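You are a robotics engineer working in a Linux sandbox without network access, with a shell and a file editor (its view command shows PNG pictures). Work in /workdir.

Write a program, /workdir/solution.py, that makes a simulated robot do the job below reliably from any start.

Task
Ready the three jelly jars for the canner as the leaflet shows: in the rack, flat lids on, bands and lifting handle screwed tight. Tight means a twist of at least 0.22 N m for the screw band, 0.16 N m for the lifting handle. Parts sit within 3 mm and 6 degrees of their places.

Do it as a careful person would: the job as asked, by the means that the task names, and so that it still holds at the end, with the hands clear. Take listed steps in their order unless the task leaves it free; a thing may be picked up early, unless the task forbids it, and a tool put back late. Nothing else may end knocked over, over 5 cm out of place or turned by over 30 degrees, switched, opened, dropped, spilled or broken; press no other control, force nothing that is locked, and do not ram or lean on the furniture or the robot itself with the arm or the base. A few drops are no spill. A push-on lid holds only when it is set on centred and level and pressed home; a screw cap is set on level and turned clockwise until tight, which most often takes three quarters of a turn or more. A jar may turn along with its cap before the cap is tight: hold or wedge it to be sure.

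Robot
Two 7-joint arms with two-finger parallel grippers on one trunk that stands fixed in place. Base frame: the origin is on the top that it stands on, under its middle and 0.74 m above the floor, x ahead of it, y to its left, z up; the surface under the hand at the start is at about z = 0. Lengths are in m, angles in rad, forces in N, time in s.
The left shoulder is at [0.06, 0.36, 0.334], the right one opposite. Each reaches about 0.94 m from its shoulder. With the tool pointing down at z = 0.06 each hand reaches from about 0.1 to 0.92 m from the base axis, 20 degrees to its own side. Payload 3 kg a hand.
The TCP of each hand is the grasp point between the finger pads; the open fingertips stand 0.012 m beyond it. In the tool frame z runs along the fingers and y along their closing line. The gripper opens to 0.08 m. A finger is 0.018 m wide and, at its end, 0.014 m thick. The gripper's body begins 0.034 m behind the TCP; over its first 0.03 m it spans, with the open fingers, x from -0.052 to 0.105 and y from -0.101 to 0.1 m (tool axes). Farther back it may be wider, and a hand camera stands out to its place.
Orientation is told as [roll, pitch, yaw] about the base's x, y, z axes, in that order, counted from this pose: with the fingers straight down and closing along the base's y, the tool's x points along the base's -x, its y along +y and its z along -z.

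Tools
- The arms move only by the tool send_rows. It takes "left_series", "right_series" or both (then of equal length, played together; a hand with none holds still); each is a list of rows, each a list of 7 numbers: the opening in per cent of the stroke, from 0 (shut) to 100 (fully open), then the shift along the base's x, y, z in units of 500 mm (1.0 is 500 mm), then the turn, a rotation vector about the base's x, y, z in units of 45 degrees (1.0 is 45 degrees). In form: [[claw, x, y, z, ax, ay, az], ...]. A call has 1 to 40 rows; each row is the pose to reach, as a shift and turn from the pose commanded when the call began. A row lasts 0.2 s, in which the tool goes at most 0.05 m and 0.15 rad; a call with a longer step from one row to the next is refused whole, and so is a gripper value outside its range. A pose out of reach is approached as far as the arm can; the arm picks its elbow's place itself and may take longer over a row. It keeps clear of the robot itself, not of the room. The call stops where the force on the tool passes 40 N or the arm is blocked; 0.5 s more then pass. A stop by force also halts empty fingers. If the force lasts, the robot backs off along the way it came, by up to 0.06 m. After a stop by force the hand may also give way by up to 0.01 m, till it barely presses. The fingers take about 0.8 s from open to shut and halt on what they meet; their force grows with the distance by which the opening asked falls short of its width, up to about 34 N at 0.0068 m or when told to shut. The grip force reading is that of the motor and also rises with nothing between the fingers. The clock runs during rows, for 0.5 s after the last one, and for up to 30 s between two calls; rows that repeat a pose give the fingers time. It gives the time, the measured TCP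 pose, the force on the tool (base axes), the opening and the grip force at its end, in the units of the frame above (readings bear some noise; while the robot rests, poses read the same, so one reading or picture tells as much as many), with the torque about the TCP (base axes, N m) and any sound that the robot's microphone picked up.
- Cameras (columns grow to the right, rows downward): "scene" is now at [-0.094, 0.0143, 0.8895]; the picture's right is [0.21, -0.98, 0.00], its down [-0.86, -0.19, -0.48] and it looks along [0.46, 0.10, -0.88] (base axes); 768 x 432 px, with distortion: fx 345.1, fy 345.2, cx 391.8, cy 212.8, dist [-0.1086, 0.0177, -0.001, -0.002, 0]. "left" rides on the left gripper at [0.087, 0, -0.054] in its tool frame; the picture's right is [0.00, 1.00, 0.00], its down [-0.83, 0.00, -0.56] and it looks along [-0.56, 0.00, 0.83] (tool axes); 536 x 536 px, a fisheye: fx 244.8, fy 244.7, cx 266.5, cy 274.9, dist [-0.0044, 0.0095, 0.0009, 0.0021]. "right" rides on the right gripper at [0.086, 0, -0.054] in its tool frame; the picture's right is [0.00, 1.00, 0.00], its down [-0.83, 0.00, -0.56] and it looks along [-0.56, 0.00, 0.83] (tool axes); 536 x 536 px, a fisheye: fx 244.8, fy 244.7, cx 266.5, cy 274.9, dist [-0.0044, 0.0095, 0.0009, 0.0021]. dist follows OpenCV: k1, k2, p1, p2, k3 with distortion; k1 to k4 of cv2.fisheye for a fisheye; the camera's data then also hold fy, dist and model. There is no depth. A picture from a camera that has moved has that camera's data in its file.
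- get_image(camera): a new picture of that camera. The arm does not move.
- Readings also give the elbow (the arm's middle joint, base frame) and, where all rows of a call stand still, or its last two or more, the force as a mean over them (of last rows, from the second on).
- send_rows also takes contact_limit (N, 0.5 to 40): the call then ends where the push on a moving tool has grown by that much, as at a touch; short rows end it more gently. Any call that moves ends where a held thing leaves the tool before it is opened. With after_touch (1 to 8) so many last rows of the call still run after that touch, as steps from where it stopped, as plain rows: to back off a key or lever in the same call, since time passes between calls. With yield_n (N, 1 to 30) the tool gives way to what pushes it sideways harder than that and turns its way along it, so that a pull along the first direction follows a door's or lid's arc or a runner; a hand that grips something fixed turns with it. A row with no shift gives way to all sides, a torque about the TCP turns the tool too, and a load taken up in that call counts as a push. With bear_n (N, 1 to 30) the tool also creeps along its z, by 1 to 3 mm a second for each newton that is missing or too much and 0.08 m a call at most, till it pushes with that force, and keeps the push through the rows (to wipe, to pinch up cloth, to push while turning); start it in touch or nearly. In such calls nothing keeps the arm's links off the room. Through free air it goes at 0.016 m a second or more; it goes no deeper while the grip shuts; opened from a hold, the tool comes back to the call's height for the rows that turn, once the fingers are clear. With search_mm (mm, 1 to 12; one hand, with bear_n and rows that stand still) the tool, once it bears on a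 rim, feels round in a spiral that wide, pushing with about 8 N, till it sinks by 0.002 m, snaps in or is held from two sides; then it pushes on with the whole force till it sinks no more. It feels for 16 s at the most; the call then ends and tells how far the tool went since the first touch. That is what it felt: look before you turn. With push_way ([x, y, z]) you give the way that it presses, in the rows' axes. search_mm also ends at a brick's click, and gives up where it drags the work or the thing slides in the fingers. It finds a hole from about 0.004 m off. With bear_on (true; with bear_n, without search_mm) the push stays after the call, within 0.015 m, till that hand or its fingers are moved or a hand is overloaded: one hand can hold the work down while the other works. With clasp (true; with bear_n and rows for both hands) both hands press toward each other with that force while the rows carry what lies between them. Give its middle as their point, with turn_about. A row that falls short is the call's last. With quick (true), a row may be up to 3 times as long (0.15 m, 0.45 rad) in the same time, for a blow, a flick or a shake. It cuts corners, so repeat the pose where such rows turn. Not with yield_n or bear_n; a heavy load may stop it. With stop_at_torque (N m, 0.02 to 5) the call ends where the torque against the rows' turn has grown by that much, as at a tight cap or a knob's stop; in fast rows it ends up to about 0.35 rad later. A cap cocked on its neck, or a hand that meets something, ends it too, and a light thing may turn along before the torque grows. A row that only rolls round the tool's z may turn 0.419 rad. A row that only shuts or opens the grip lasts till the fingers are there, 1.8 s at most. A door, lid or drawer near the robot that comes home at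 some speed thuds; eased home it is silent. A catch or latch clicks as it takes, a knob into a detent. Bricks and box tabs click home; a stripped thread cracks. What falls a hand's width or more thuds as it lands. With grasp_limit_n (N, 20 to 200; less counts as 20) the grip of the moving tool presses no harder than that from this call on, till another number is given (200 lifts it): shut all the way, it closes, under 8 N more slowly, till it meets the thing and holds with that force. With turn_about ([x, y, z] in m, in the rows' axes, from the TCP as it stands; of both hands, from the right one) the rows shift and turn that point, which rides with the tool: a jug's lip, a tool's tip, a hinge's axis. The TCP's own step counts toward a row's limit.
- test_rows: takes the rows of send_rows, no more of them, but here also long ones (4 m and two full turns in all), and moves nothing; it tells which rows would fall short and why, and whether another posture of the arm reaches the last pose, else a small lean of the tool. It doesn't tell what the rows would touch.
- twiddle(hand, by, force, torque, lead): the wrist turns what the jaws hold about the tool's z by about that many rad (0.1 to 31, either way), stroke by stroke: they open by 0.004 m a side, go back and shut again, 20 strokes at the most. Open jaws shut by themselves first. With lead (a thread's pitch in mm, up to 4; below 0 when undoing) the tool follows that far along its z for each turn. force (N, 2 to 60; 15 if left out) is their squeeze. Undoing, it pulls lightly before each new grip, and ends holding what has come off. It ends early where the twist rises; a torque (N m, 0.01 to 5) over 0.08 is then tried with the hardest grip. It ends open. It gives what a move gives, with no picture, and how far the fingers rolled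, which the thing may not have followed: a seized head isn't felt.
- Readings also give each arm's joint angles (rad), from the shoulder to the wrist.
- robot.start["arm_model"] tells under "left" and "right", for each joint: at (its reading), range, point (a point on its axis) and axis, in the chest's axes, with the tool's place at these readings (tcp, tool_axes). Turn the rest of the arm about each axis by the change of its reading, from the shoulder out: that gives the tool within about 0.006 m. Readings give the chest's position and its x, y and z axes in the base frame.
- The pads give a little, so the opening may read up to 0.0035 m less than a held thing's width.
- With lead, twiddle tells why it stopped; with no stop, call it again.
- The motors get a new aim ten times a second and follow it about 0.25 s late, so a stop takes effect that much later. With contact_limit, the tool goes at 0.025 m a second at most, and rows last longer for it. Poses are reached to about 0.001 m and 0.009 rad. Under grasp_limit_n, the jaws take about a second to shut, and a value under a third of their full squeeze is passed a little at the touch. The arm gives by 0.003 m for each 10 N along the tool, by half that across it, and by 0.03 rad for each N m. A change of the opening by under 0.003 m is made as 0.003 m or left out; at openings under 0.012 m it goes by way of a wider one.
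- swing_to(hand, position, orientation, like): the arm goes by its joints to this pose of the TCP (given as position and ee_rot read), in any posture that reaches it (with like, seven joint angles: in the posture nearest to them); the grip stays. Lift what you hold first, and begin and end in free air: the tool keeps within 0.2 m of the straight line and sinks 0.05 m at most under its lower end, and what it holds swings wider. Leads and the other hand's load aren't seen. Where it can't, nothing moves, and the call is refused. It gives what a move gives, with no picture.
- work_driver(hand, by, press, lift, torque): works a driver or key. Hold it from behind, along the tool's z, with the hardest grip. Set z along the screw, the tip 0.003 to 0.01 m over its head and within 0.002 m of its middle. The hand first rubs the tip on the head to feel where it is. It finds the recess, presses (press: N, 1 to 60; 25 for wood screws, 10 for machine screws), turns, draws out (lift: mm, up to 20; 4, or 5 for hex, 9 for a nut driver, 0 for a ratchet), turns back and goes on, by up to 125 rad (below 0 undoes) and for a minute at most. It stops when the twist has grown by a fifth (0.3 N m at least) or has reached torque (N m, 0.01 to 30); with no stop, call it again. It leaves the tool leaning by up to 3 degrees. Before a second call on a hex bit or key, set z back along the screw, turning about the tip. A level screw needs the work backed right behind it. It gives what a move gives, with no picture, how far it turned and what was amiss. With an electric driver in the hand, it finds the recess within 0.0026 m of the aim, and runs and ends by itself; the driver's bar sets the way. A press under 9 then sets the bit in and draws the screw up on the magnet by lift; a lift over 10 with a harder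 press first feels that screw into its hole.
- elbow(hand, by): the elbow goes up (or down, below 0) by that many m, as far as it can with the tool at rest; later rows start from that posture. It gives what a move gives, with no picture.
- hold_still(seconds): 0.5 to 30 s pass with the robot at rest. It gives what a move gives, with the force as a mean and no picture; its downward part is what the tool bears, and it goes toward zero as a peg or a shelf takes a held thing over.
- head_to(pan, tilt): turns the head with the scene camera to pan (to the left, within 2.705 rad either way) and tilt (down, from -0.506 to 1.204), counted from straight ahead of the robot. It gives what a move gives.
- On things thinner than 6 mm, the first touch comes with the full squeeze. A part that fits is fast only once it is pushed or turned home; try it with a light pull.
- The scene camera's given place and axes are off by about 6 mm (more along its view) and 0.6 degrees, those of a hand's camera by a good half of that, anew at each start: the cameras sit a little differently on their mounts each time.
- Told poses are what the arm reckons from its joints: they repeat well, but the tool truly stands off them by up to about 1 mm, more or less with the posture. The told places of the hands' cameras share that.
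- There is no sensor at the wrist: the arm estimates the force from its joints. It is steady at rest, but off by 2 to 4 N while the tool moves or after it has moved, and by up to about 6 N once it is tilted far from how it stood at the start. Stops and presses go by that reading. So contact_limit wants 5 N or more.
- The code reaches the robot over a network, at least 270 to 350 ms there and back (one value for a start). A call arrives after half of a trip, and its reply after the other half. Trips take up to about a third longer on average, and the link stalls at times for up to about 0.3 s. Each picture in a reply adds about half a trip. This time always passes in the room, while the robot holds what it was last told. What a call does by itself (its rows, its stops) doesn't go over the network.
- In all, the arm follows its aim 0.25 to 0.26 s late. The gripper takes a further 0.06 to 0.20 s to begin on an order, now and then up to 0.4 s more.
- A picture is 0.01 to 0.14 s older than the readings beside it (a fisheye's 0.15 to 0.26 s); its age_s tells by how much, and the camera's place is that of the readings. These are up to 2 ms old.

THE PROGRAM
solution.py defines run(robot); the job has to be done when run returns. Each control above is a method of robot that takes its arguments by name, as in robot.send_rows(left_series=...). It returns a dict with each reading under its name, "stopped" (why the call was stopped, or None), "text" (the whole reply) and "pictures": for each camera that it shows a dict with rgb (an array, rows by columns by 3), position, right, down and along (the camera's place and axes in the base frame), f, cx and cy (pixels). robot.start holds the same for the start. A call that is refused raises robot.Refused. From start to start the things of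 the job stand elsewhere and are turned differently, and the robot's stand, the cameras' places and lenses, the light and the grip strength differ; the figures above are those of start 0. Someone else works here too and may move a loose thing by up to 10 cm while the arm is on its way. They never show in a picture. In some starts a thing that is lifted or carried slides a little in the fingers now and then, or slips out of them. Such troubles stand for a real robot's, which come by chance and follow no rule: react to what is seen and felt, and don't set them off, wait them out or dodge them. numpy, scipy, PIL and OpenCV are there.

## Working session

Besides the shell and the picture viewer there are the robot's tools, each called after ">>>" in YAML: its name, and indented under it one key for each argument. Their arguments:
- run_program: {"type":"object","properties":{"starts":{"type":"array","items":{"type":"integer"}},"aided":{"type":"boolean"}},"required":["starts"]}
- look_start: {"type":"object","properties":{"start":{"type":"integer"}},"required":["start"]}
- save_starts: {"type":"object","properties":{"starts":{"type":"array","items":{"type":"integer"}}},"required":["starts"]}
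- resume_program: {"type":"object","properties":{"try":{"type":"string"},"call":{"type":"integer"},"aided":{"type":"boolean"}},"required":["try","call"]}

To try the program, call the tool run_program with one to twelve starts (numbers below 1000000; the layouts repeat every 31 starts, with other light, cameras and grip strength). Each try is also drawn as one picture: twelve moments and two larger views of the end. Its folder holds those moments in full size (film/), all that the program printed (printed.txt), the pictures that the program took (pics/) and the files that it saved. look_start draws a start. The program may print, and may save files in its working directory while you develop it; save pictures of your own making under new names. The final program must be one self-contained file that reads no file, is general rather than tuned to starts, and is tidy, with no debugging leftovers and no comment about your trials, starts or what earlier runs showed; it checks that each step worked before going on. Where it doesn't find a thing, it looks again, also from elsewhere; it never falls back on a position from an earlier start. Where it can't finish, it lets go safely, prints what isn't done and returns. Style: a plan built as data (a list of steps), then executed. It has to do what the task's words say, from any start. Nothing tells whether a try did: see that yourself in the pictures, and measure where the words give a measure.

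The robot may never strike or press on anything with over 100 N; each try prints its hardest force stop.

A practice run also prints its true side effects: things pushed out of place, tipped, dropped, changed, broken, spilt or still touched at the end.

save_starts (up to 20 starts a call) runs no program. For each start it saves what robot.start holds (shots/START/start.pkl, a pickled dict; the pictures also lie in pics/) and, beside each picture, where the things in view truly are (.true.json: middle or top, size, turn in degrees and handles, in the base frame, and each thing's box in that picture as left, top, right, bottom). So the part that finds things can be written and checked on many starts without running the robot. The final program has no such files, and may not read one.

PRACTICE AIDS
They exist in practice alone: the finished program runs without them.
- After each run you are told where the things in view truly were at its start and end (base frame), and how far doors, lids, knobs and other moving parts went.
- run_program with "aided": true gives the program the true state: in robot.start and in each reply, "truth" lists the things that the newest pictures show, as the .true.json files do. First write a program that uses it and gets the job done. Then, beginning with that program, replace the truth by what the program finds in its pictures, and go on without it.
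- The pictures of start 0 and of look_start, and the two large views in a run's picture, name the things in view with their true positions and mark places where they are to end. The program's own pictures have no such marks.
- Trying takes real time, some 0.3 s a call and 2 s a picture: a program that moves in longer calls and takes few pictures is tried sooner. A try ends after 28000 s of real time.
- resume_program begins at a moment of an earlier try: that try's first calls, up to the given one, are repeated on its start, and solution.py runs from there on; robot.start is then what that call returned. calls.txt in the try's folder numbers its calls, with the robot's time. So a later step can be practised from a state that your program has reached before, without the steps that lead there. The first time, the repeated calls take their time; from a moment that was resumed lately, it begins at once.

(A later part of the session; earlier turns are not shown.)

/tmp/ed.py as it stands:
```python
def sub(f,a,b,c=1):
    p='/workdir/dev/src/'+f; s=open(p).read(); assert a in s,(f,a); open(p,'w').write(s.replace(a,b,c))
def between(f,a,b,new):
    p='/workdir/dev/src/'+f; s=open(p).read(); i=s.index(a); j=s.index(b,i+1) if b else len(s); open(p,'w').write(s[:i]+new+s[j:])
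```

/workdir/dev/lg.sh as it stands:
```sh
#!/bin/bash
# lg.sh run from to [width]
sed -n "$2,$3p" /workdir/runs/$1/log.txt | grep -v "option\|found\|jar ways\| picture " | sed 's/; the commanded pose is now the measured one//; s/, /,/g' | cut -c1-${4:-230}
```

```bash
cd /workdir; rm -rf runs/020_start6/calls.txt; head -700 runs/020_start6/log.txt > /tmp/l && mv /tmp/l runs/020_start6/log.txt; n=$(grep -n "STEP screw band of jar 1" runs/020_start24/log.txt | head -1 | cut -d: -f1); dev/lg.sh 020_start24 $n $((n+62)) 260; for r in 020_start0 020_start24 020_start15; do grep -B2 -m2 "refused" runs/$r/log.txt | cut -c1-170; done
```

```text
STEP screw band of jar 1 tight
route right [ 0.44 -0.56  0.34] [-0.51 -0.36  0.03  2.43  0.01  1.07 -0.49] 2
  #165 r 314.4 [0.4361,-0.4063,0.1789] [0.166,0.23,0.719] F [0.7,-0.5,-2.3] Tz -0.05 w 0.0685 q7 -0.764 
  #166 r 316.6 [0.441,-0.5586,0.34] [-0.003,-0.002,0.002] F [-0.3,0.9,-2.5] Tz 0.01 w 0.0685 q7 -0.482 
  #167 l 318.0 [0.44,0.2403,0.3397] [0.002,0.002,1.571] F [1.1,1.2,-0.7] Tz 0.02 w 0.0695 q7 1.613 
route left [ 0.4035 -0.1076  0.144 ] [ 0.77  0.37  0.17  2.11 -0.1   0.67  1.66] 2
  #168 l 320.5 [0.2601,-0.166,0.3794] [-0.185,0.118,0.543] F [2.1,-0.1,1.0] Tz -0.15 w 0.0695 q7 1.621 
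  #169 l 322.4 [0.4039,-0.1077,0.1439] [-0.002,0.0,0.654] F [-1.5,0.8,1.7] Tz 0.02 w 0.0695 q7 1.658 
     placed? band off [ 1.9 -0.3] moved [ 1.9 -0.3] score 0.74 tipped 0.78 tilt 1.5
       ERR band [1.4 1.  0. ] tilt 0.0 true 0 [0.404,-0.109,0.068] -42.0
  #171 l 324.3 [0.4053,-0.108,0.1037] [0.0,-0.002,0.654] F [1.5,0.2,-0.2] Tz -0.02 w 0.0695 q7 1.674 
  #172 l 326.6 [0.4052,-0.1078,0.0746] [0.0,-0.002,0.654] F [1.2,0.2,1.0] Tz 0.18 w 0.0695 q7 1.684 
  #173 l 328.5 [0.4052,-0.1077,0.0746] [-0.002,-0.002,0.654] F [1.1,0.4,1.1] Tz 0.18 w 0.0546 q7 1.684 
  #174 l 330.4 [0.4057,-0.1086,0.0743] [-0.002,-0.002,0.654] F [-3.1,8.3,24.0] Tz 0.18 w 0.0546 q7 1.686 
  #175 l 336.4 [0.4049,-0.1092,0.0695] [0.002,0.005,1.904] F [-3.9,8.6,26.5] Tz -0.09 w 0.0546 q7 -2.822 
     turned 4.51 [('band',[0.405,-0.111,0.064],30.0,0),('jar',[0.405,-0.11,0.034],-144.0,0),('rack',[0.352,-0.108,0.013],-92.0,0)]
  #176 l 337.8 [0.4054,-0.1093,0.0691] [0.0,0.007,1.38] F [-0.6,3.3,24.4] Tz 0.1 w 0.0546 q7 -3.321 
     turned 5.01 [('band',[0.405,-0.111,0.063],0.0,0),('jar',[0.405,-0.111,0.034],-144.0,0),('rack',[0.352,-0.108,0.013],-93.0,0)]
  #177 l 339.8 [0.4054,-0.1094,0.069] [0.0,0.009,1.38] F [2.3,-0.4,-0.9] Tz 0.06 w 0.0706 q7 -3.323 
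  #178 l 341.0 [0.4057,-0.1076,0.0747] [0.0,0.0,1.381] F [1.1,-0.5,-1.3] Tz 0.06 w 0.0706 q7 -3.327 
  #179 l 344.6 [0.4048,-0.1084,0.0743] [-0.002,0.002,0.208] F [1.8,1.3,0.5] Tz 0.11 w 0.0706 q7 1.26 
  #180 l 345.9 [0.4058,-0.1086,0.0705] [0.0,0.002,0.197] F [0.6,1.4,-0.2] Tz 0.02 w 0.0706 q7 1.253 
  #181 l 348.0 [0.406,-0.1086,0.0706] [0.009,-0.002,0.197] F [1.4,-0.5,-0.4] Tz -0.06 w 0.0546 q7 1.26 
  #182 l 349.8 [0.4072,-0.1108,0.0696] [0.002,-0.005,0.199] F [-1.2,4.8,24.7] Tz -0.05 w 0.0546 q7 1.262 
  #183 l 351.3 [0.407,-0.1119,0.0693] [0.0,-0.005,-0.295] F [-1.8,2.0,23.0] Tz -0.01 w 0.0546 q7 0.833 
     turned 5.44 [('band',[0.405,-0.111,0.063],-28.0,0),('jar',[0.405,-0.111,0.034],-144.0,0),('rack',[0.352,-0.108,0.013],-93.0,0)]
  #184 l 361.7 [0.4041,-0.1111,0.0672] [0.004,0.002,-3.021] F [-4.4,1.9,23.1] Tz 0.16 w 0.0546 q7 -1.576 
     turned 7.84 [('band',[0.406,-0.111,0.061],176.0,0),('jar',[0.406,-0.111,0.034],175.0,0),('rack',[0.353,-0.108,0.013],-93.0,0)]
  #185 l 368.5 [0.4066,-0.1105,0.0667] [0.005,0.005,1.494] F [-0.3,5.2,25.5] Tz 0.14 w 0.0546 q7 -3.227 
     turned 9.50 [('band',[0.406,-0.113,0.061],75.0,0),('jar',[0.406,-0.113,0.034],74.0,0),('rack',[0.354,-0.108,0.013],-93.0,0)]
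  #186 l 370.9 [0.4063,-0.1105,0.0669] [0.007,0.005,1.493] F [1.1,0.8,-0.9] Tz 0.02 w 0.0695 q7 -3.231 
  #187 l 372.1 [0.4055,-0.1085,0.072] [0.005,-0.004,1.49] F [1.1,0.1,-1.5] Tz -0.11 w 0.0695 q7 -3.232 
  #188 l 375.7 [0.4059,-0.1087,0.0719] [0.007,-0.002,0.22] F [1.9,-0.1,-1.3] Tz 0.03 w 0.0695 q7 1.246 
  #189 l 377.0 [0.4061,-0.111,0.0681] [-0.002,0.004,0.213] F [0.4,0.3,-0.3] Tz 0.07 w 0.0695 q7 1.236 
  #190 l 379.1 [0.4061,-0.1109,0.0682] [-0.002,0.002,0.213] F [0.3,0.3,-0.2] Tz 0.06 w 0.055 q7 1.236 
  #191 l 381.0 [0.4077,-0.1123,0.0671] [-0.004,-0.002,0.215] F [-1.7,6.5,24.4] Tz 0.07 w 0.055 q7 1.239 
  #192 l 393.0 [0.406,-0.113,0.0668] [0.002,0.002,-2.512] F [-4.0,1.4,25.0] Tz 0.18 w 0.055 q7 -1.138 
     turned 11.87 [('band',[0.407,-0.112,0.061],-81.0,0),('jar',[0.407,-0.112,0.034],-81.0,0),('rack',[0.354,-0.109,0.013],-94.0,0)]
  #193 l 397.5 [0.4061,-0.1119,0.0672] [0.0,0.01,2.735] F [1.9,1.9,1.9] Tz 0.01 w 0.055 q7 -2.068 ['stops so far: 1,the hardest at 40 N','stopped in row 17 (left hand): the force on the tool passed its limit at 40 N (the readings are from after the stop)']
     turned 12.80 [('band',[0.407,-0.113,0.062],-140.0,0),('jar',[0.407,-0.112,0.034],-140.0,0),('rack',[0.354,-0.109,0.013],-94.0,0)]
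  #194 l 399.4 [0.4062,-0.1123,0.067] [-0.002,0.016,2.737] F [-2.7,10.3,25.0] Tz 0.1 w 0.055 q7 -2.061 ['stops so far: 1,the hardest at 40 N']
  #195 l 400.9 [0.4067,-0.1125,0.0671] [0.0,0.014,2.698] F [0.2,-0.4,1.2] Tz 0.07 w 0.055 q7 -2.1 ['stops so far: 2,the hardest at 40 N','stopped in row 3 (left hand): the force on the tool passed its limit at 40 N (the readings are from after the stop)']
     turned 12.84 [('band',[0.408,-0.113,0.062],-143.0,0),('jar',[0.408,-0.113,0.034],-142.0,0),('rack',[0.355,-0.109,0.013],-94.0,0)]
  #196 l 402.3 [0.4067,-0.1125,0.067] [0.0,0.014,2.698] F [1.0,-0.8,0.0] Tz 0.04 w 0.0701 q7 -2.1 ['stops so far: 2,the hardest at 40 N']
  #197 l 403.5 [0.4071,-0.1125,0.0827] [0.0,0.014,2.698] F [2.3,0.0,-0.9] Tz -0.11 w 0.0701 q7 -2.117 ['stops so far: 2,the hardest at 40 N']
  #198 l 405.1 [0.4068,-0.1129,0.143] [0.0,0.014,2.698] F [1.7,-1.0,-0.2] Tz 0.24 w 0.0701 q7 -2.185 ['stops so far: 2,the hardest at 40 N']
     placed? band off [ 1.7 -4.9] moved [ 0.3846 -0.4037] score 0.64 tipped 0.67 tilt 1.8
       ERR band [-0.9  0.1  0. ] tilt 0.0 true 0 [0.408,-0.113,0.062] -143.0
STEP screw band onto jar 2
PLAN band [ 0.4656 -0.427   0.0195] tilt 0 1
route left [0.44 0.24 0.34] [-0.35 -0.56  0.59  2.51  0.33  1.14 -1.54] None
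route left [0.44 0.24 0.34] [-0.22 -0.52  0.48  2.51  0.26  1.11  0.09] 2
  #200 l 410.5 [0.2619,-0.0938,0.2951] [0.124,0.447,-2.311] F [0.4,1.9,-1.4] Tz 0.02 w 0.0701 q7 -0.822 ['stops so far: 2,the hardest at 40 N']
route right [0.211  0.3561 0.1075] [ 0.68  1.25  1.05  1.2  -0.75  1.25 -1.66] 1
  #88 r 173.2 [0.3441, 0.1655, 0.2028] [0.199, 0.115, -2.829] F [0.0, 0.4, 0.4] Tz -0.06 w 0.0738 q7 -2.0 
TROUBLE the right arm refused a move: it found no way there; nothing moved
route right [ 0.2356 -0.4558  0.0985] [-1.13  0.05  0.2   2.87 -2.56 -0.32  0.79] 1
  #246 r 500.9 [0.4161, -0.6613, 0.2244] [-0.646, 0.056, 0.276] F [-0.3, -2.2, -1.5] Tz 0.11 w 0.0762 q7 0.164 ['stops so far: 6, the hardest at 40 N']
TROUBLE the right arm refused a move: it found no way there; nothing moved
--
route right [ 0.2348 -0.4541  0.0985] [-1.16  0.03  0.2   2.9  -2.49 -0.31 -2.36] 1
  #254 r 517.6 [0.3764, -0.5668, 0.1362] [0.433, 0.002, -2.924] F [0.2, -2.1, -3.1] Tz 0.07 w 0.0762 q7 -2.745 ['stops so far: 6, the hardest at 40 N']
TROUBLE the right arm refused a move: it found no way there; nothing moved
route left [0.44 0.24 0.34] [-0.21 -0.52  0.48  2.51  0.26  1.12  0.09] None
route left [0.44 0.24 0.34] [-0.33 -0.55  0.57  2.51  0.32  1.13  1.61] 2
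TROUBLE the left arm refused a move: it found no way there; nothing moved
--
  #210 r 397.3 [0.2587, -0.4428, 0.1016] [0.0, 0.134, -2.358] F [1.0, -0.9, -1.9] Tz -0.12 w 0.0546 q7 -1.93 ['stops so far: 2, the hardest at 40 N']
route right [ 0.3265 -0.0671  0.1366] [ 0.72 -0.01  0.13  2.66 -0.1   0.62 -0.38] 1
TROUBLE the right arm refused a move: it found no way there; nothing moved
```

```bash
cd /workdir; ls runs; for d in runs/01[0-7]*; do echo $d $(wc -l < $d/printed.txt) $(grep -c stop_at_torque $d/solution.py); done; grep -l "twist\|torque" runs/*/printed.txt
```

```text
003_start0
004_start0
005_start0
006_start0
007_start0
008_start0
009_start0
010_start0
011_start0
012_start0
013_start0
014_start0
015_start0
016_start0
017_start1
017_start4
017_start5
018_start1
018_start18
018_start24
018_start27
018_start3
018_start4
019_start0
019_start6
020_start0
020_start15
020_start24
020_start6
runs/010_start0 1 0
runs/011_start0 0 0
runs/012_start0 0 0
runs/013_start0 0 0
runs/014_start0 0 0
runs/015_start0 0 1
runs/016_start0 0 0
runs/017_start1 0 0
runs/017_start4 0 0
runs/017_start5 0 0
runs/003_start0/printed.txt
```

```bash
cd /workdir; for d in 011 012 013 014 015 016; do ls runs/${d}_start0 | tr '\n' ' '; echo; done; tail -32 runs/015_start0/solution.py | cut -c1-200; for f in runs/015_start0/log.txt; do cut -c1-250 $f | tail -45; done
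```

```text
calls.txt film film.png log.txt printed.txt solution.py 
calls.txt film film.png log.txt printed.txt solution.py 
calls.txt film film.png log.txt pics printed.txt solution.py 
calls.txt film film.png log.txt pics printed.txt solution.py 
calls.txt film film.png log.txt pics printed.txt solution.py 
calls.txt film film.png log.txt pics printed.txt solution.py 
import sys; sys.path.insert(0,'/workdir/dev')
from xlib import *
def run(robot):
    quiet()
    x=X(robot); x.log=lambda *a:None
    c=np.array([0.359,0.097]); h='left'; x.g[h]=70
    def turn(a,n,g,d=(0,0,0),**kw):
        z=np.array([0,0,-1.]); d=np.array(d)
        x.rows(h,[[g,*(d*(i+1)/n/0.5),*(z*a*(i+1)/n/(np.pi/4))] for i in range(n)],**kw)
        r=x.r; rk=[t for t in r['truth'] if 'rack' in t['name']][0]; hd=[t for t in r['truth'] if 'handle' in t['name']]
        print(a,kw,r[h+'_position'],r[h+'_ee_rot'],r[h+'_force'],r[h+'_ft_torque'][2],r[h+'_grip_width'],r[h+'_joint angles'][6],relyaw(x,c,'handle','rack'),rk['centre'][:2],[l[:150] for l in r['text'
    for j in range(2):
        x.grip(h,0)
        for k in range(6): turn(0.75,3,0,bear_n=20,stop_at_torque=0.3)
        if j==1:
            turn(-0.75,3,0,bear_n=20); turn(0.75,3,0,bear_n=20)
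            break
        a=0.87-x.r[h+'_joint angles'][6]
        turn(0,2,70); turn(-a,12,70,d=[0,0,0.005])
0.75 {'bear_n': 20, 'stop_at_torque': 0.3} [0.3594, 0.0972, 0.1228] [0.002, -0.005, -0.611] [-4.5, 5.6, 21.7] 0.03 0.0329 0.117 rack y-90 handle y-64 z0.073 rel 26 [0.36, 0.097] 
0.75 {'bear_n': 20, 'stop_at_torque': 0.3} [0.3596, 0.0977, 0.1228] [0.002, -0.007, -1.363] [-5.7, 5.1, 18.3] -0.16 0.0329 -0.651 rack y-90 handle y-107 z0.073 rel 343 [0.36, 0.097] 
0.75 {'bear_n': 20, 'stop_at_torque': 0.3} [0.3601, 0.0975, 0.1227] [0.002, -0.007, -2.114] [-2.1, 5.2, 18.8] -0.17 0.0329 -1.408 rack y-90 handle y-151 z0.073 rel 299 [0.36, 0.097] 
0.75 {'bear_n': 20, 'stop_at_torque': 0.3} [0.3606, 0.0971, 0.1223] [0.0, -0.005, -2.861] [-1.9, 7.3, 21.7] 0.05 0.0329 -2.147 rack y-90 handle y167 z0.073 rel 257 [0.36, 0.097] 
0.75 {'bear_n': 20, 'stop_at_torque': 0.3} [0.3606, 0.0967, 0.1221] [0.002, -0.002, 2.67] [-1.0, 3.6, 17.9] -0.13 0.0329 -2.89 rack y-90 handle y123 z0.072 rel 213 [0.36, 0.097] 
0.75 {'bear_n': 20, 'stop_at_torque': 0.3} [0.3602, 0.0959, 0.1221] [0.0, 0.002, 1.922] [-1.9, 2.4, 18.4] -0.13 0.0325 -3.637 rack y-90 handle y80 z0.072 rel 170 [0.36, 0.097] 
0 {} [0.36, 0.0961, 0.122] [0.0, 0.002, 1.922] [0.8, 1.2, 0.0] -0.12 0.0556 -3.637 rack y-90 handle y80 z0.072 rel 170 [0.36, 0.097] 
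-4.507 {} [0.3594, 0.0967, 0.1206] [0.003, -0.007, 0.15] [0.5, 0.6, 1.6] 0.13 0.0556 0.899 rack y-90 handle y80 z0.072 rel 170 [0.36, 0.097] 
0.75 {'bear_n': 20, 'stop_at_torque': 0.3} [0.3595, 0.0972, 0.1204] [0.005, -0.005, -0.6] [-5.2, 6.5, 19.1] 0.08 0.0322 0.14 rack y-90 handle y38 z0.072 rel 128 [0.36, 0.097] 
0.75 {'bear_n': 20, 'stop_at_torque': 0.3} [0.361, 0.0961, 0.1201] [0.005, -0.009, -1.093] [-1.3, 0.9, 1.7] 0.01 0.0318 -0.354 rack y-109 handle y10 z0.072 rel 119 [0.361, 0.096] ['stopped in row 3 (left hand): the torque grew by the amount asked; th
0.75 {'bear_n': 20, 'stop_at_torque': 0.3} [0.3627, 0.0947, 0.12] [0.007, -0.011, -1.26] [-0.5, 1.1, -0.2] -0.02 0.0318 -0.522 rack y-119 handle y1 z0.072 rel 120 [0.363, 0.094] ['stopped in row 3 (left hand): the torque grew by the amount asked; the
0.75 {'bear_n': 20, 'stop_at_torque': 0.3} [0.3652, 0.0929, 0.12] [0.011, -0.012, -1.539] [0.8, 1.6, 1.2] 0.1 0.0318 -0.799 rack y-136 handle y-15 z0.072 rel 121 [0.365, 0.092] ['stopped in row 3 (left hand): the torque grew by the amount asked; the 
0.75 {'bear_n': 20, 'stop_at_torque': 0.3} [0.3669, 0.0911, 0.1202] [0.012, -0.012, -1.822] [-1.3, 1.5, 0.7] 0.17 0.0318 -1.086 rack y-152 handle y-31 z0.072 rel 121 [0.367, 0.091] ['stopped in row 3 (left hand): the torque grew by the amount asked; 
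0.75 {'bear_n': 20, 'stop_at_torque': 0.3} [0.3691, 0.0891, 0.1199] [0.014, -0.012, -2.152] [-0.5, 1.2, 1.0] 0.24 0.0318 -1.417 rack y-172 handle y-50 z0.072 rel 122 [0.368, 0.089] ['stopped in row 3 (left hand): the torque grew by the amount asked; 
-0.75 {'bear_n': 20} [0.3697, 0.0885, 0.1198] [0.016, -0.012, -1.409] [-4.1, 4.2, 18.4] -0.03 0.0318 -0.641 rack y-172 handle y-8 z0.072 rel 164 [0.37, 0.088] 
0.75 {'bear_n': 20} [0.37, 0.0884, 0.1196] [0.015, -0.012, -2.147] [-2.2, 2.7, 17.2] 0.3 0.0318 -1.408 rack y-172 handle y-50 z0.072 rel 122 [0.37, 0.088] 
```

```bash
cd /workdir; for d in 009 010 011 012; do echo == $d; cut -c1-215 runs/${d}_start0/log.txt | grep -i "band\|rel" | tail -14; done
```

```text
== 009
   T rack [0.356, 0.095, 0.013] y-90 t0 | jar [0.409, 0.096, 0.034] y-166 t0 | lid [0.409, 0.097, 0.065] y-161 t0 | band [0.409, 0.096, 0.061] y-5 t0
   T rack [0.356, 0.095, 0.013] y-90 t0 | jar [0.409, 0.096, 0.034] y-171 t0 | lid [0.408, 0.097, 0.065] y-167 t0 | band [0.408, 0.097, 0.062] y-11 t0
   T rack [0.356, 0.095, 0.013] y-90 t0 | jar [0.408, 0.096, 0.034] y-178 t1 | lid [0.407, 0.097, 0.065] y-174 t1 | band [0.407, 0.097, 0.062] y-18 t1
   T rack [0.356, 0.095, 0.013] y-90 t0 | jar [0.407, 0.096, 0.034] y176 t1 | lid [0.406, 0.097, 0.065] y-180 t1 | band [0.407, 0.096, 0.062] y-23 t1
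   T rack [0.356, 0.095, 0.013] y-90 t0 | jar [0.407, 0.095, 0.034] y170 t1 | lid [0.406, 0.096, 0.065] y175 t1 | band [0.407, 0.095, 0.062] y-29 t1
   T rack [0.356, 0.095, 0.013] y-90 t0 | jar [0.407, 0.096, 0.034] y163 t1 | lid [0.406, 0.096, 0.065] y168 t1 | band [0.406, 0.096, 0.062] y-36 t1
   T rack [0.356, 0.095, 0.013] y-90 t0 | jar [0.406, 0.095, 0.035] y156 t2 | lid [0.405, 0.096, 0.066] y161 t2 | band [0.405, 0.096, 0.062] y-43 t2
   T rack [0.356, 0.095, 0.013] y-90 t0 | jar [0.408, 0.094, 0.034] y156 t0 | lid [0.408, 0.095, 0.065] y161 t0 | band [0.408, 0.094, 0.062] y-43 t0
== 010
   T rack [0.356, 0.095, 0.013] y-90 t0 | jar [0.36, 0.001, 0.266] y156 t0 | lid [0.36, 0.001, 0.297] y160 t0 | band [0.36, 0.001, 0.294] y-43 t0
   T rack [0.356, 0.095, 0.013] y-90 t0 | jar [0.36, 0.001, 0.266] y155 t0 | lid [0.36, 0.001, 0.297] y160 t0 | band [0.36, 0.001, 0.294] y-43 t0
   T rack [0.356, 0.095, 0.013] y-90 t0 | jar [0.36, 0.001, 0.266] y155 t0 | lid [0.36, 0.001, 0.297] y159 t0 | band [0.36, 0.001, 0.294] y-44 t0
   T rack [0.356, 0.095, 0.013] y-90 t0 | jar [0.36, 0.001, 0.266] y154 t0 | lid [0.359, 0.001, 0.297] y159 t0 | band [0.36, 0.001, 0.294] y-44 t0
   T rack [0.356, 0.095, 0.013] y-90 t0 | jar [0.36, 0.001, 0.266] y155 t0 | lid [0.36, 0.001, 0.297] y159 t0 | band [0.36, 0.001, 0.294] y-44 t0
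   T rack [0.356, 0.095, 0.013] y-90 t0 | jar [0.36, 0.001, 0.266] y155 t0 | lid [0.36, 0.001, 0.297] y159 t0 | band [0.36, 0.001, 0.294] y-44 t0
   T rack [0.356, 0.095, 0.013] y-90 t0 | jar [0.36, 0.001, 0.266] y155 t0 | lid [0.36, 0.001, 0.297] y160 t0 | band [0.36, 0.001, 0.294] y-44 t0
   T rack [0.356, 0.095, 0.013] y-90 t0 | jar [0.36, 0.001, 0.266] y155 t0 | lid [0.36, 0.001, 0.297] y160 t0 | band [0.36, 0.001, 0.294] y-44 t0
   T rack [0.356, 0.095, 0.013] y-90 t0 | jar [0.36, 0.001, 0.266] y155 t0 | lid [0.36, 0.001, 0.297] y160 t0 | band [0.36, 0.001, 0.294] y-44 t0
   T rack [0.356, 0.095, 0.013] y-90 t0 | jar [0.36, 0.001, 0.266] y155 t0 | lid [0.36, 0.001, 0.297] y160 t0 | band [0.36, 0.001, 0.294] y-44 t0
   T rack [0.356, 0.095, 0.013] y-90 t0 | jar [0.36, 0.001, 0.266] y154 t0 | lid [0.36, 0.001, 0.297] y159 t0 | band [0.36, 0.001, 0.294] y-45 t0
   T rack [0.356, 0.095, 0.013] y-90 t0 | jar [0.36, 0.001, 0.266] y154 t0 | lid [0.36, 0.001, 0.297] y159 t0 | band [0.36, 0.001, 0.294] y-45 t0
   T rack [0.356, 0.095, 0.013] y-90 t0 | jar [0.36, 0.001, 0.266] y154 t0 | lid [0.36, 0.001, 0.297] y159 t0 | band [0.36, 0.001, 0.294] y-45 t0
   T rack [0.356, 0.095, 0.013] y-90 t0 | jar [0.36, 0.001, 0.266] y155 t0 | lid [0.36, 0.001, 0.297] y159 t0 | band [0.36, 0.001, 0.294] y-45 t0
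== 011
0 {'bear_n': 30} [0.4097, 0.0941, 0.0665] -1.227 [-4.7, -6.3, 28.4] 0.01 jar y-176 band y-12 z0.062 rel 164 
-0.2 {'bear_n': 30} [0.4106, 0.0942, 0.0666] -1.033 [-3.9, -7.3, 31.1] 0.01 jar y-174 band y-1 z0.062 rel 173 
0 {'bear_n': 25} [0.4106, 0.0943, 0.0667] -1.033 [-2.4, -4.8, 23.8] 0.02 jar y-174 band y-1 z0.062 rel 173 
0.15 {'bear_n': 25} [0.4099, 0.0943, 0.0667] -1.18 [-2.4, -5.2, 22.7] -0.02 jar y-175 band y-9 z0.062 rel 166 
0.15 {'bear_n': 25} [0.4096, 0.0945, 0.0667] -1.326 [-4.4, -5.0, 24.9] 0.06 jar y179 band y-18 z0.062 rel 163 
0.15 {'bear_n': 25} [0.4096, 0.0941, 0.0667] -1.475 [-3.3, -5.4, 24.3] 0.06 jar y171 band y-26 z0.062 rel 163 
0 {'bear_n': 30} [0.4099, 0.0943, 0.0667] -1.477 [-6.0, -7.1, 30.3] 0.01 jar y171 band y-26 z0.062 rel 163 
-0.2 {'bear_n': 30} [0.4104, 0.0943, 0.0667] -1.283 [-4.1, -7.4, 30.4] -0.11 jar y172 band y-15 z0.062 rel 173 
0 {'bear_n': 30} [0.4102, 0.0945, 0.0665] -1.281 [-2.7, -6.4, 26.9] -0.06 jar y172 band y-15 z0.062 rel 173 
0.15 {'bear_n': 30} [0.41, 0.0946, 0.0664] -1.424 [-5.1, -6.7, 30.0] -0.06 jar y172 band y-23 z0.062 rel 165 
0.15 {'bear_n': 30} [0.4093, 0.0946, 0.0665] -1.574 [-5.4, -7.3, 29.8] 0.13 jar y166 band y-32 z0.062 rel 162 
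0.15 {'bear_n': 30} [0.4095, 0.0947, 0.0665] -1.723 [-4.7, -6.6, 30.3] 0.17 jar y158 band y-41 z0.062 rel 161 
0 {'bear_n': 30} [0.4095, 0.0949, 0.0665] -1.728 [-4.2, -5.9, 28.0] 0.02 jar y158 band y-41 z0.062 rel 161 
-0.2 {'bear_n': 30} [0.4102, 0.0943, 0.0663] -1.537 [-4.9, -7.9, 30.1] -0.37 jar y168 band y-30 z0.062 rel 162 
== 012
0 [0.    0.001 0.   ] {'bear_n': 15} [0.4101, 0.0989, 0.0669] [0.004, 0.011, -0.43] [-2.4, -7.1, 14.8] -0.01 jar y-131 band y34 z0.062 rel 165 [0.356, 0.097] -89.0 [1] 
0.12 [0 0 0] {'bear_n': 15} [0.41, 0.0989, 0.067] [0.002, 0.011, -0.545] [-1.4, -5.9, 14.4] 0.01 jar y-137 band y27 z0.062 rel 164 [0.356, 0.097] -89.0 [1] 
0 [0.    0.001 0.   ] {'bear_n': 15} [0.41, 0.0999, 0.0668] [0.004, 0.009, -0.546] [0.5, -5.8, 13.8] 0.04 jar y-137 band y27 z0.062 rel 164 [0.356, 0.098] -89.0 [1] 
0.12 [0 0 0] {'bear_n': 15} [0.4103, 0.0999, 0.0668] [0.0, 0.007, -0.67] [-0.5, -7.1, 15.6] 0.09 jar y-144 band y20 z0.062 rel 164 [0.356, 0.099] -89.0 [1] 
0 [ 0.    -0.003  0.   ] {'bear_n': 30} [0.4103, 0.0994, 0.0664] [0.014, 0.012, -0.67] [-2.7, -4.9, 27.9] 0.0 jar y-144 band y20 z0.062 rel 164 [0.356, 0.099] -89.0 [0] 
-0.3 [0 0 0] {'bear_n': 30} [0.4104, 0.0997, 0.0666] [0.016, 0.005, -0.377] [-1.8, -6.2, 30.3] -0.16 jar y-143 band y37 z0.062 rel 180 [0.356, 0.099] -89.0 [0] 
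0 [ 0.     0.    -0.001] {} [0.4105, 0.0997, 0.0666] [0.016, 0.005, -0.377] [-2.5, -4.6, 32.1] -0.16 jar y-143 band y37 z0.062 rel 180 [0.356, 0.099] -89.0 [0] 
0 [ 0.     0.    -0.001] {} [0.4105, 0.0998, 0.0666] [0.016, 0.005, -0.375] [-3.2, -5.3, 34.6] -0.13 jar y-143 band y37 z0.062 rel 180 [0.356, 0.099] -89.0 [0] 
0 [ 0.     0.    -0.001] {} [0.4105, 0.0998, 0.0666] [0.016, 0.003, -0.375] [-4.0, -6.1, 37.2] -0.13 jar y-143 band y37 z0.062 rel 180 [0.356, 0.099] -89.0 [0] 
0 [ 0.     0.    -0.001] {} [0.4106, 0.0999, 0.0665] [0.016, 0.003, -0.375] [-4.6, -6.9, 39.6] -0.12 jar y-143 band y37 z0.062 rel 180 [0.356, 0.099] -89.0 [0] 
0 [ 0.     0.    -0.001] {} [0.4105, 0.1002, 0.0667] [0.017, 0.004, -0.373] [-0.6, -1.2, 3.4] -0.07 jar y-143 band y37 z0.062 rel 180 [0.357, 0.099] -89.0 [0] ['stops so far: 1, the hardest at 44 N', 'stopped in row
0 [ 0.     0.    -0.001] {} [0.4105, 0.1001, 0.0667] [0.017, 0.004, -0.373] [-1.4, -2.3, 5.3] -0.05 jar y-143 band y37 z0.062 rel 180 [0.357, 0.099] -89.0 [0] ['stops so far: 1, the hardest at 44 N']
0 [ 0.     0.    -0.001] {} [0.4106, 0.1002, 0.0667] [0.017, 0.003, -0.375] [-2.0, -3.1, 7.8] -0.05 jar y-143 band y37 z0.062 rel 180 [0.357, 0.099] -89.0 [0] ['stops so far: 1, the hardest at 44 N']
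0 [ 0.     0.    -0.001] {} [0.4106, 0.1002, 0.0667] [0.017, 0.004, -0.374] [-2.8, -3.8, 10.2] -0.05 jar y-143 band y37 z0.062 rel 180 [0.357, 0.099] -89.0 [0] ['stops so far: 1, the hardest at 44 N']
```

```bash
cd /workdir; ls; ls dev dev/src; wc -l dev/src/*; ls /tmp/ed.py; ls runs | tail -20
```

```text
dev
pics
runs
shots
solution.py
start0
dev:
__pycache__
a.png
build.py
cal1.pkl
cal18.pkl
cal24.pkl
cal27.pkl
cal3.pkl
cal4.pkl
common.py
data.py
fake.py
kin.py
lg.sh
lib.py
mont.py
old_survey_solution.py
rv.py
sheet.py
sheet0.png
sheet12.png
sheet18.png
sheet24.png
sheet30.png
sheet6.png
src
survey.py
t1.py
t2.py
t3.py
t4.py
t5.py
th.py
th2.py
xlib.py

dev/src:
00_head.py
05_const.py
10_geometry.py
20_arm.py
30_camera.py
32_fit.py
34_rack.py
35_table.py
36_things.py
40_world.py
50_hand.py
60_job.py
devlog.py
   10 dev/src/00_head.py
    9 dev/src/05_const.py
  137 dev/src/10_geometry.py
  107 dev/src/20_arm.py
  140 dev/src/30_camera.py
  148 dev/src/32_fit.py
   99 dev/src/34_rack.py
   98 dev/src/35_table.py
  200 dev/src/36_things.py
  257 dev/src/40_world.py
  263 dev/src/50_hand.py
  424 dev/src/60_job.py
   37 dev/src/devlog.py
 1929 total
/tmp/ed.py
012_start0
013_start0
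014_start0
015_start0
016_start0
017_start1
017_start4
017_start5
018_start1
018_start18
018_start24
018_start27
018_start3
018_start4
019_start0
019_start6
020_start0
020_start15
020_start24
020_start6
```

```bash
cd /workdir; cat dev/src/00_head* dev/src/05_const* dev/src/10_geometry* dev/src/20_arm*
```

```text
"""Ready three jelly jars for the canner: into the rack, lids on, bands and lifting handle tight."""

from collections import namedtuple
from functools import cached_property

import cv2
import numpy as np
from scipy.optimize import least_squares
from scipy.spatial.transform import Rotation

# --------------------------------------------------------------------------- sizes (m)

STROKE = 0.08
ROW_SHIFT, ROW_TURN = 0.5, np.pi / 4.0
FELT_CHROMA = (-0.08, -0.33)
RACK_RADIUS, RACK_FLOOR, CUP_SPREAD, CUP_RIM, HOLE_SPREAD = 0.086, 0.003, 0.0522, 0.026, 0.0161
BOARD_TOP, PEDESTAL_TOP = 0.012, 0.027
CARRY_HEIGHT = 0.085

# --------------------------------------------------------------------------- geometry

X, Y, Z = np.eye(3)
TOOL_DOWN = np.diag([-1.0, 1.0, -1.0])


def unit(v):
    v = np.asarray(v, float)
    return v / (np.linalg.norm(v, axis=-1, keepdims=True) + 1e-12)


def angle_between(a, b):
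    return np.arccos(np.clip(np.sum(unit(a) * unit(b), -1), -1.0, 1.0))


def frame(position=(0.0, 0.0, 0.0), axes=np.eye(3)):
    """Homogeneous transform(s) from a position and a matrix whose columns are the axes."""
    position, axes = np.asarray(position, float), np.asarray(axes, float)
    out = np.zeros(np.broadcast_shapes(position.shape[:-1], axes.shape[:-2]) + (4, 4))
    out[..., :3, :3], out[..., :3, 3], out[..., 3, 3] = axes, position, 1.0
    return out


def inverse(pose):
    back = np.swapaxes(pose[..., :3, :3], -1, -2)
    return frame(-(back @ pose[..., :3, 3:])[..., 0], back)


def carry(pose, points):
    """Points (n, 3) of a frame, or of a stack of frames, in the parent frame."""
    return np.asarray(points, float) @ np.swapaxes(pose[..., :3, :3], -1, -2) + pose[..., None, :3, 3]


def spin(axis, angle, through=(0.0, 0.0, 0.0)):
    """Transform(s) that turn by angle about the line through a point along a unit axis."""
    x, y, z = axis
    cross = np.array([[0.0, -z, y], [z, 0.0, -x], [-y, x, 0.0]])
    angle = np.asarray(angle, float)[..., None, None]
    axes = np.eye(3) + np.sin(angle) * cross + (1.0 - np.cos(angle)) * (cross @ cross)
    through = np.asarray(through, float)
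    return frame(through - axes @ through, axes)


def shifted(pose, by):
    return frame(by) @ pose


def level_pose(x, y, yaw):
    return shifted(spin(Z, yaw), (x, y, 0.0))


def along(position, axis):
    """The frame at a position whose z is the given axis, turned as little as possible."""
    axis = unit(axis)
    hinge = np.cross(Z, axis)
    hinge = unit(hinge) if np.linalg.norm(hinge) > 1e-9 else X
    return shifted(spin(hinge, angle_between(Z, axis)), position)


def facing(pose, y):
    """The same place and z axis, with the y axis as near as may be to the given direction."""
    x = np.cross(y, pose[:3, 2])
    x = unit(x) if np.linalg.norm(x) > 1e-6 else pose[:3, 0]
    return frame(pose[:3, 3], np.stack([x, np.cross(pose[:3, 2], x), pose[:3, 2]], -1))


def backed(poses, by):
    """Tool pose(s) drawn back along the fingers."""
    return poses @ frame(-by * Z)


def tilt_of(poses):
    return angle_between(poses[..., :3, 2], Z)


def twist(start, goal):
    """Shift and rotation vector, in the parent's axes, that lead from one pose to another."""
    return goal[:3, 3] - start[:3, 3], Rotation.from_matrix(goal[:3, :3] @ start[:3, :3].T).as_rotvec()


def nudge(change):
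    """The transform of six numbers: a shift and a rotation vector."""
    return frame(change[:3], Rotation.from_rotvec(change[3:]).as_matrix())


def ring(radius, height, count):
    angle = np.linspace(0.0, 2.0 * np.pi, count, endpoint=False)
    return np.stack([radius * np.cos(angle), radius * np.sin(angle), np.full(count, height)], -1)


def circle(count):
    return np.linspace(-np.pi, np.pi, count, endpoint=False)


def grid(*axes):
    return np.stack(np.meshgrid(*axes, indexing="ij"), -1).reshape(-1, len(axes))


class Solid:
    """A box (three half sizes) or a cylinder along z (radius and half height), with rounded edges."""

    def __init__(self, pose, half, rounding=0.0):
        self.pose, self.half, self.rounding = pose, np.asarray(half, float), rounding
        self.bound = np.linalg.norm(self.half) + rounding

    def distance(self, points):
        local = np.abs((points - self.pose[:3, 3]) @ self.pose[:3, :3])
        if len(self.half) == 2:
            local = np.stack([np.hypot(local[..., 0], local[..., 1]), local[..., 2]], -1)
        local = local - self.half
        outside = np.sqrt(np.sum(np.maximum(local, 0.0) ** 2, -1))
        return outside + np.minimum(local.max(-1), 0.0) - self.rounding


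def block(low, high):
    low, high = np.asarray(low, float), np.asarray(high, float)
    return Solid(frame((low + high) / 2.0), (high - low) / 2.0)


def capsule(a, b, radius):
    return Solid(along((a + b) / 2.0, b - a), (0.0, np.linalg.norm(b - a) / 2.0), radius)


def clearance(points, solids, radii=0.0, most=0.08):
    """Least distance (up to most) of each set of balls, points[..., ball, xyz], from the solids."""
    least = np.full(points.shape[:-2], most)
    if least.size:
        flat = points.reshape(-1, 3)
        low, high = flat.min(0), flat.max(0)
        reach = most + np.max(radii)
        for solid in solids:
            centre = solid.pose[:3, 3]
            if np.linalg.norm(centre - np.clip(centre, low, high)) < solid.bound + reach:
                least = np.minimum(least, (solid.distance(points) - radii).min(-1))
    return least


# --------------------------------------------------------------------------- the arm's model

def turn_between(axis, a, b):
    """Angle about a unit axis that takes the vector(s) a to b."""
    return np.arctan2(np.cross(a, b) @ axis, np.sum(a * b, -1) - (a @ axis) * (b @ axis))


def two_turns(outer, inner, a, b):
    """Both angle pairs about two square axes, inner first, that take a to b (nan where none does)."""
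    on_outer, on_inner = b @ outer, a @ inner
    rest = np.sum(a * a, -1) - on_outer ** 2 - on_inner ** 2
    side = np.sqrt(np.where(rest >= 0.0, rest, np.nan)) * np.array([[1.0], [-1.0]])
    middle = on_outer[:, None] * outer + on_inner[:, None] * inner + side[..., None] * np.cross(outer, inner)
    return turn_between(outer, middle, b).ravel(), turn_between(inner, a, middle).ravel()


def hand_points(opening):
    """Points on the fingers and on the gripper's body with its camera (tool frame), and a margin for each."""
    fingers = [(x, side * (opening / 2.0 + out), z)
               for z, thick in ((0.012, 0.014), (0.0, 0.015), (-0.012, 0.02), (-0.024, 0.027))
               for x in (-0.009, 0.0, 0.009) for out in (0.0, thick) for side in (-1.0, 1.0)]
    across = np.linspace(-0.1, 0.1, 11)
    body = np.vstack([grid((-0.028, 0.0, 0.028), across, (-0.036,)), grid((-0.031, 0.031), across, (-0.065, -0.1)),
                      grid((-0.051,), (-0.025, 0.0, 0.025), (-0.048, -0.07, -0.095)),
                      grid((0.055, 0.08, 0.103), (-0.018, 0.0, 0.018), (-0.036, -0.08))])
    return np.vstack([fingers, body]), np.repeat([0.0, 0.004], [len(fingers), len(body)])


class Chain:
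    """Kinematics of one arm, with balls that cover its links."""

    def __init__(self, model, chest):
        axis, point = unit(model["axis"]), np.array(model["point"]) + chest
        tool = frame(np.array(model["tcp"]) + chest, Rotation.from_matrix(np.transpose(model["tool_axes"])).as_matrix())
        for j in range(6, -1, -1):
            back = spin(axis[j], -model["at"][j], point[j])
            axis[j + 1:], point[j + 1:], tool = axis[j + 1:] @ back[:3, :3].T, carry(back, point[j + 1:]), back @ tool
        self.axis, self.point, self.tool = axis, point, tool
        self.low, self.high = np.array(model["range"]).T
        self.shoulder, upper, elbow, self.wrist = point[0], point[2], point[3], point[5]
        fore = self.wrist + axis[4] * ((elbow - self.wrist) @ axis[4])
        flange, palm = carry(tool, [(0.0, 0.0, -0.27), (0.0, 0.0, -0.12)])
        self.bones = [(2, (self.shoulder + upper) / 2.0, upper, 0.065),
                      (3, elbow - 0.06 * axis[3], elbow + 0.06 * axis[3], 0.065),
                      (4, fore + 0.15 * (self.wrist - fore), fore + 0.75 * (self.wrist - fore), 0.065),
                      (4, self.wrist - 0.07 * axis[5], self.wrist + 0.07 * axis[5], 0.055),
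                      (6, flange, palm, 0.047)]
        self.radii = np.repeat([bone[3] for bone in self.bones], 4)

    def links(self, q):
        poses = [spin(self.axis[0], q[..., 0], self.point[0])]
        for j in range(1, 7):
            poses.append(poses[-1] @ spin(self.axis[j], q[..., j], self.point[j]))
        return poses

    def place(self, q):
        """Tool pose(s) and the centres of the links' balls at the joint angles q."""
        links = self.links(q)
        balls = [carry(links[j], np.linspace(a, b, 4)) for j, a, b, _ in self.bones]
        return links[6] @ self.tool, np.concatenate(balls, -2)

    def column(self):
        """The fixed foot and the shoulder."""
        foot = self.shoulder * (1.0, 1.0, 0.0)
        return [block(foot + (-0.15, -0.09, 0.0), foot + (0.0, 0.09, 0.13)),
                Solid(frame(foot), (0.07, 0.2)),
                capsule(foot + 0.26 * Z, self.shoulder, 0.1)]

    def solids(self, q):
        """The whole arm as an obstacle."""
        tool, balls = self.place(q)
        limbs = [capsule(balls[4 * i], balls[4 * i + 3], bone[3]) for i, bone in enumerate(self.bones)]
        hand = [Solid(tool @ frame((0.0, 0.0, -0.045)), (0.032, 0.1, 0.057)),
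                Solid(tool @ frame((0.026, 0.0, -0.065)), (0.08, 0.025, 0.032))]
        return self.column() + limbs + hand

    def margin(self, q):
        return np.minimum(q - self.low, self.high - q).min(-1)

    def postures(self, poses, last=None):
        """All postures that reach the poses, for a set of angles of the last joint: (pose index, q)."""
        axis, point = self.axis, self.point
        if last is None:
            last = np.linspace(self.low[6] + 0.12, self.high[6] - 0.12, 48)
        last = np.broadcast_to(last, (len(poses), np.shape(last)[-1]))
        index, q7 = np.repeat(np.arange(len(poses)), last.shape[1]), last.ravel()
        sixth = (poses @ inverse(self.tool))[index] @ spin(axis[6], -q7, point[6])
        shoulder = carry(inverse(sixth), [self.shoulder])[:, 0] - self.wrist
        upper, fore = self.shoulder - point[3], self.wrist - point[3]
        cosine = (upper @ upper + fore @ fore - np.sum(shoulder ** 2, -1)) / (
            2.0 * np.linalg.norm(upper) * np.linalg.norm(fore))
        q4 = turn_between(axis[3], fore, upper) - np.arccos(np.where(np.abs(cosine) < 1.0, cosine, np.nan))
        q4 = np.mod(q4, 2.0 * np.pi)
        keep = (q4 > self.low[3]) & (q4 < self.high[3])
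        index, q4, q7, sixth, shoulder = index[keep], q4[keep], q7[keep], sixth[keep], shoulder[keep]
        bent = carry(spin(axis[3], -q4, point[3]), [self.shoulder])[:, 0] - self.wrist
        q5, q6 = two_turns(axis[4], axis[5], shoulder, bent)
        index, q4, q7, sixth = np.tile(index, 2), np.tile(q4, 2), np.tile(q7, 2), np.tile(sixth, (2, 1, 1))
        third = (sixth @ spin(axis[5], -q6) @ spin(axis[4], -q5) @ spin(axis[3], -q4))[:, :3, :3]
        q1, q2 = two_turns(axis[0], axis[1], np.tile(axis[2], (len(third), 1)), third @ axis[2])
        rest = (spin(axis[1], -q2) @ spin(axis[0], -q1))[:, :3, :3] @ np.tile(third, (2, 1, 1))
        q3 = turn_between(axis[2], axis[1], rest @ axis[1])
        q = np.stack([q1, q2, q3, *(np.tile(v, 2) for v in (q4, q5, q6, q7))], -1)
        keep = self.margin(q) > 0.0
        return np.tile(index, 2)[keep], q[keep]
```

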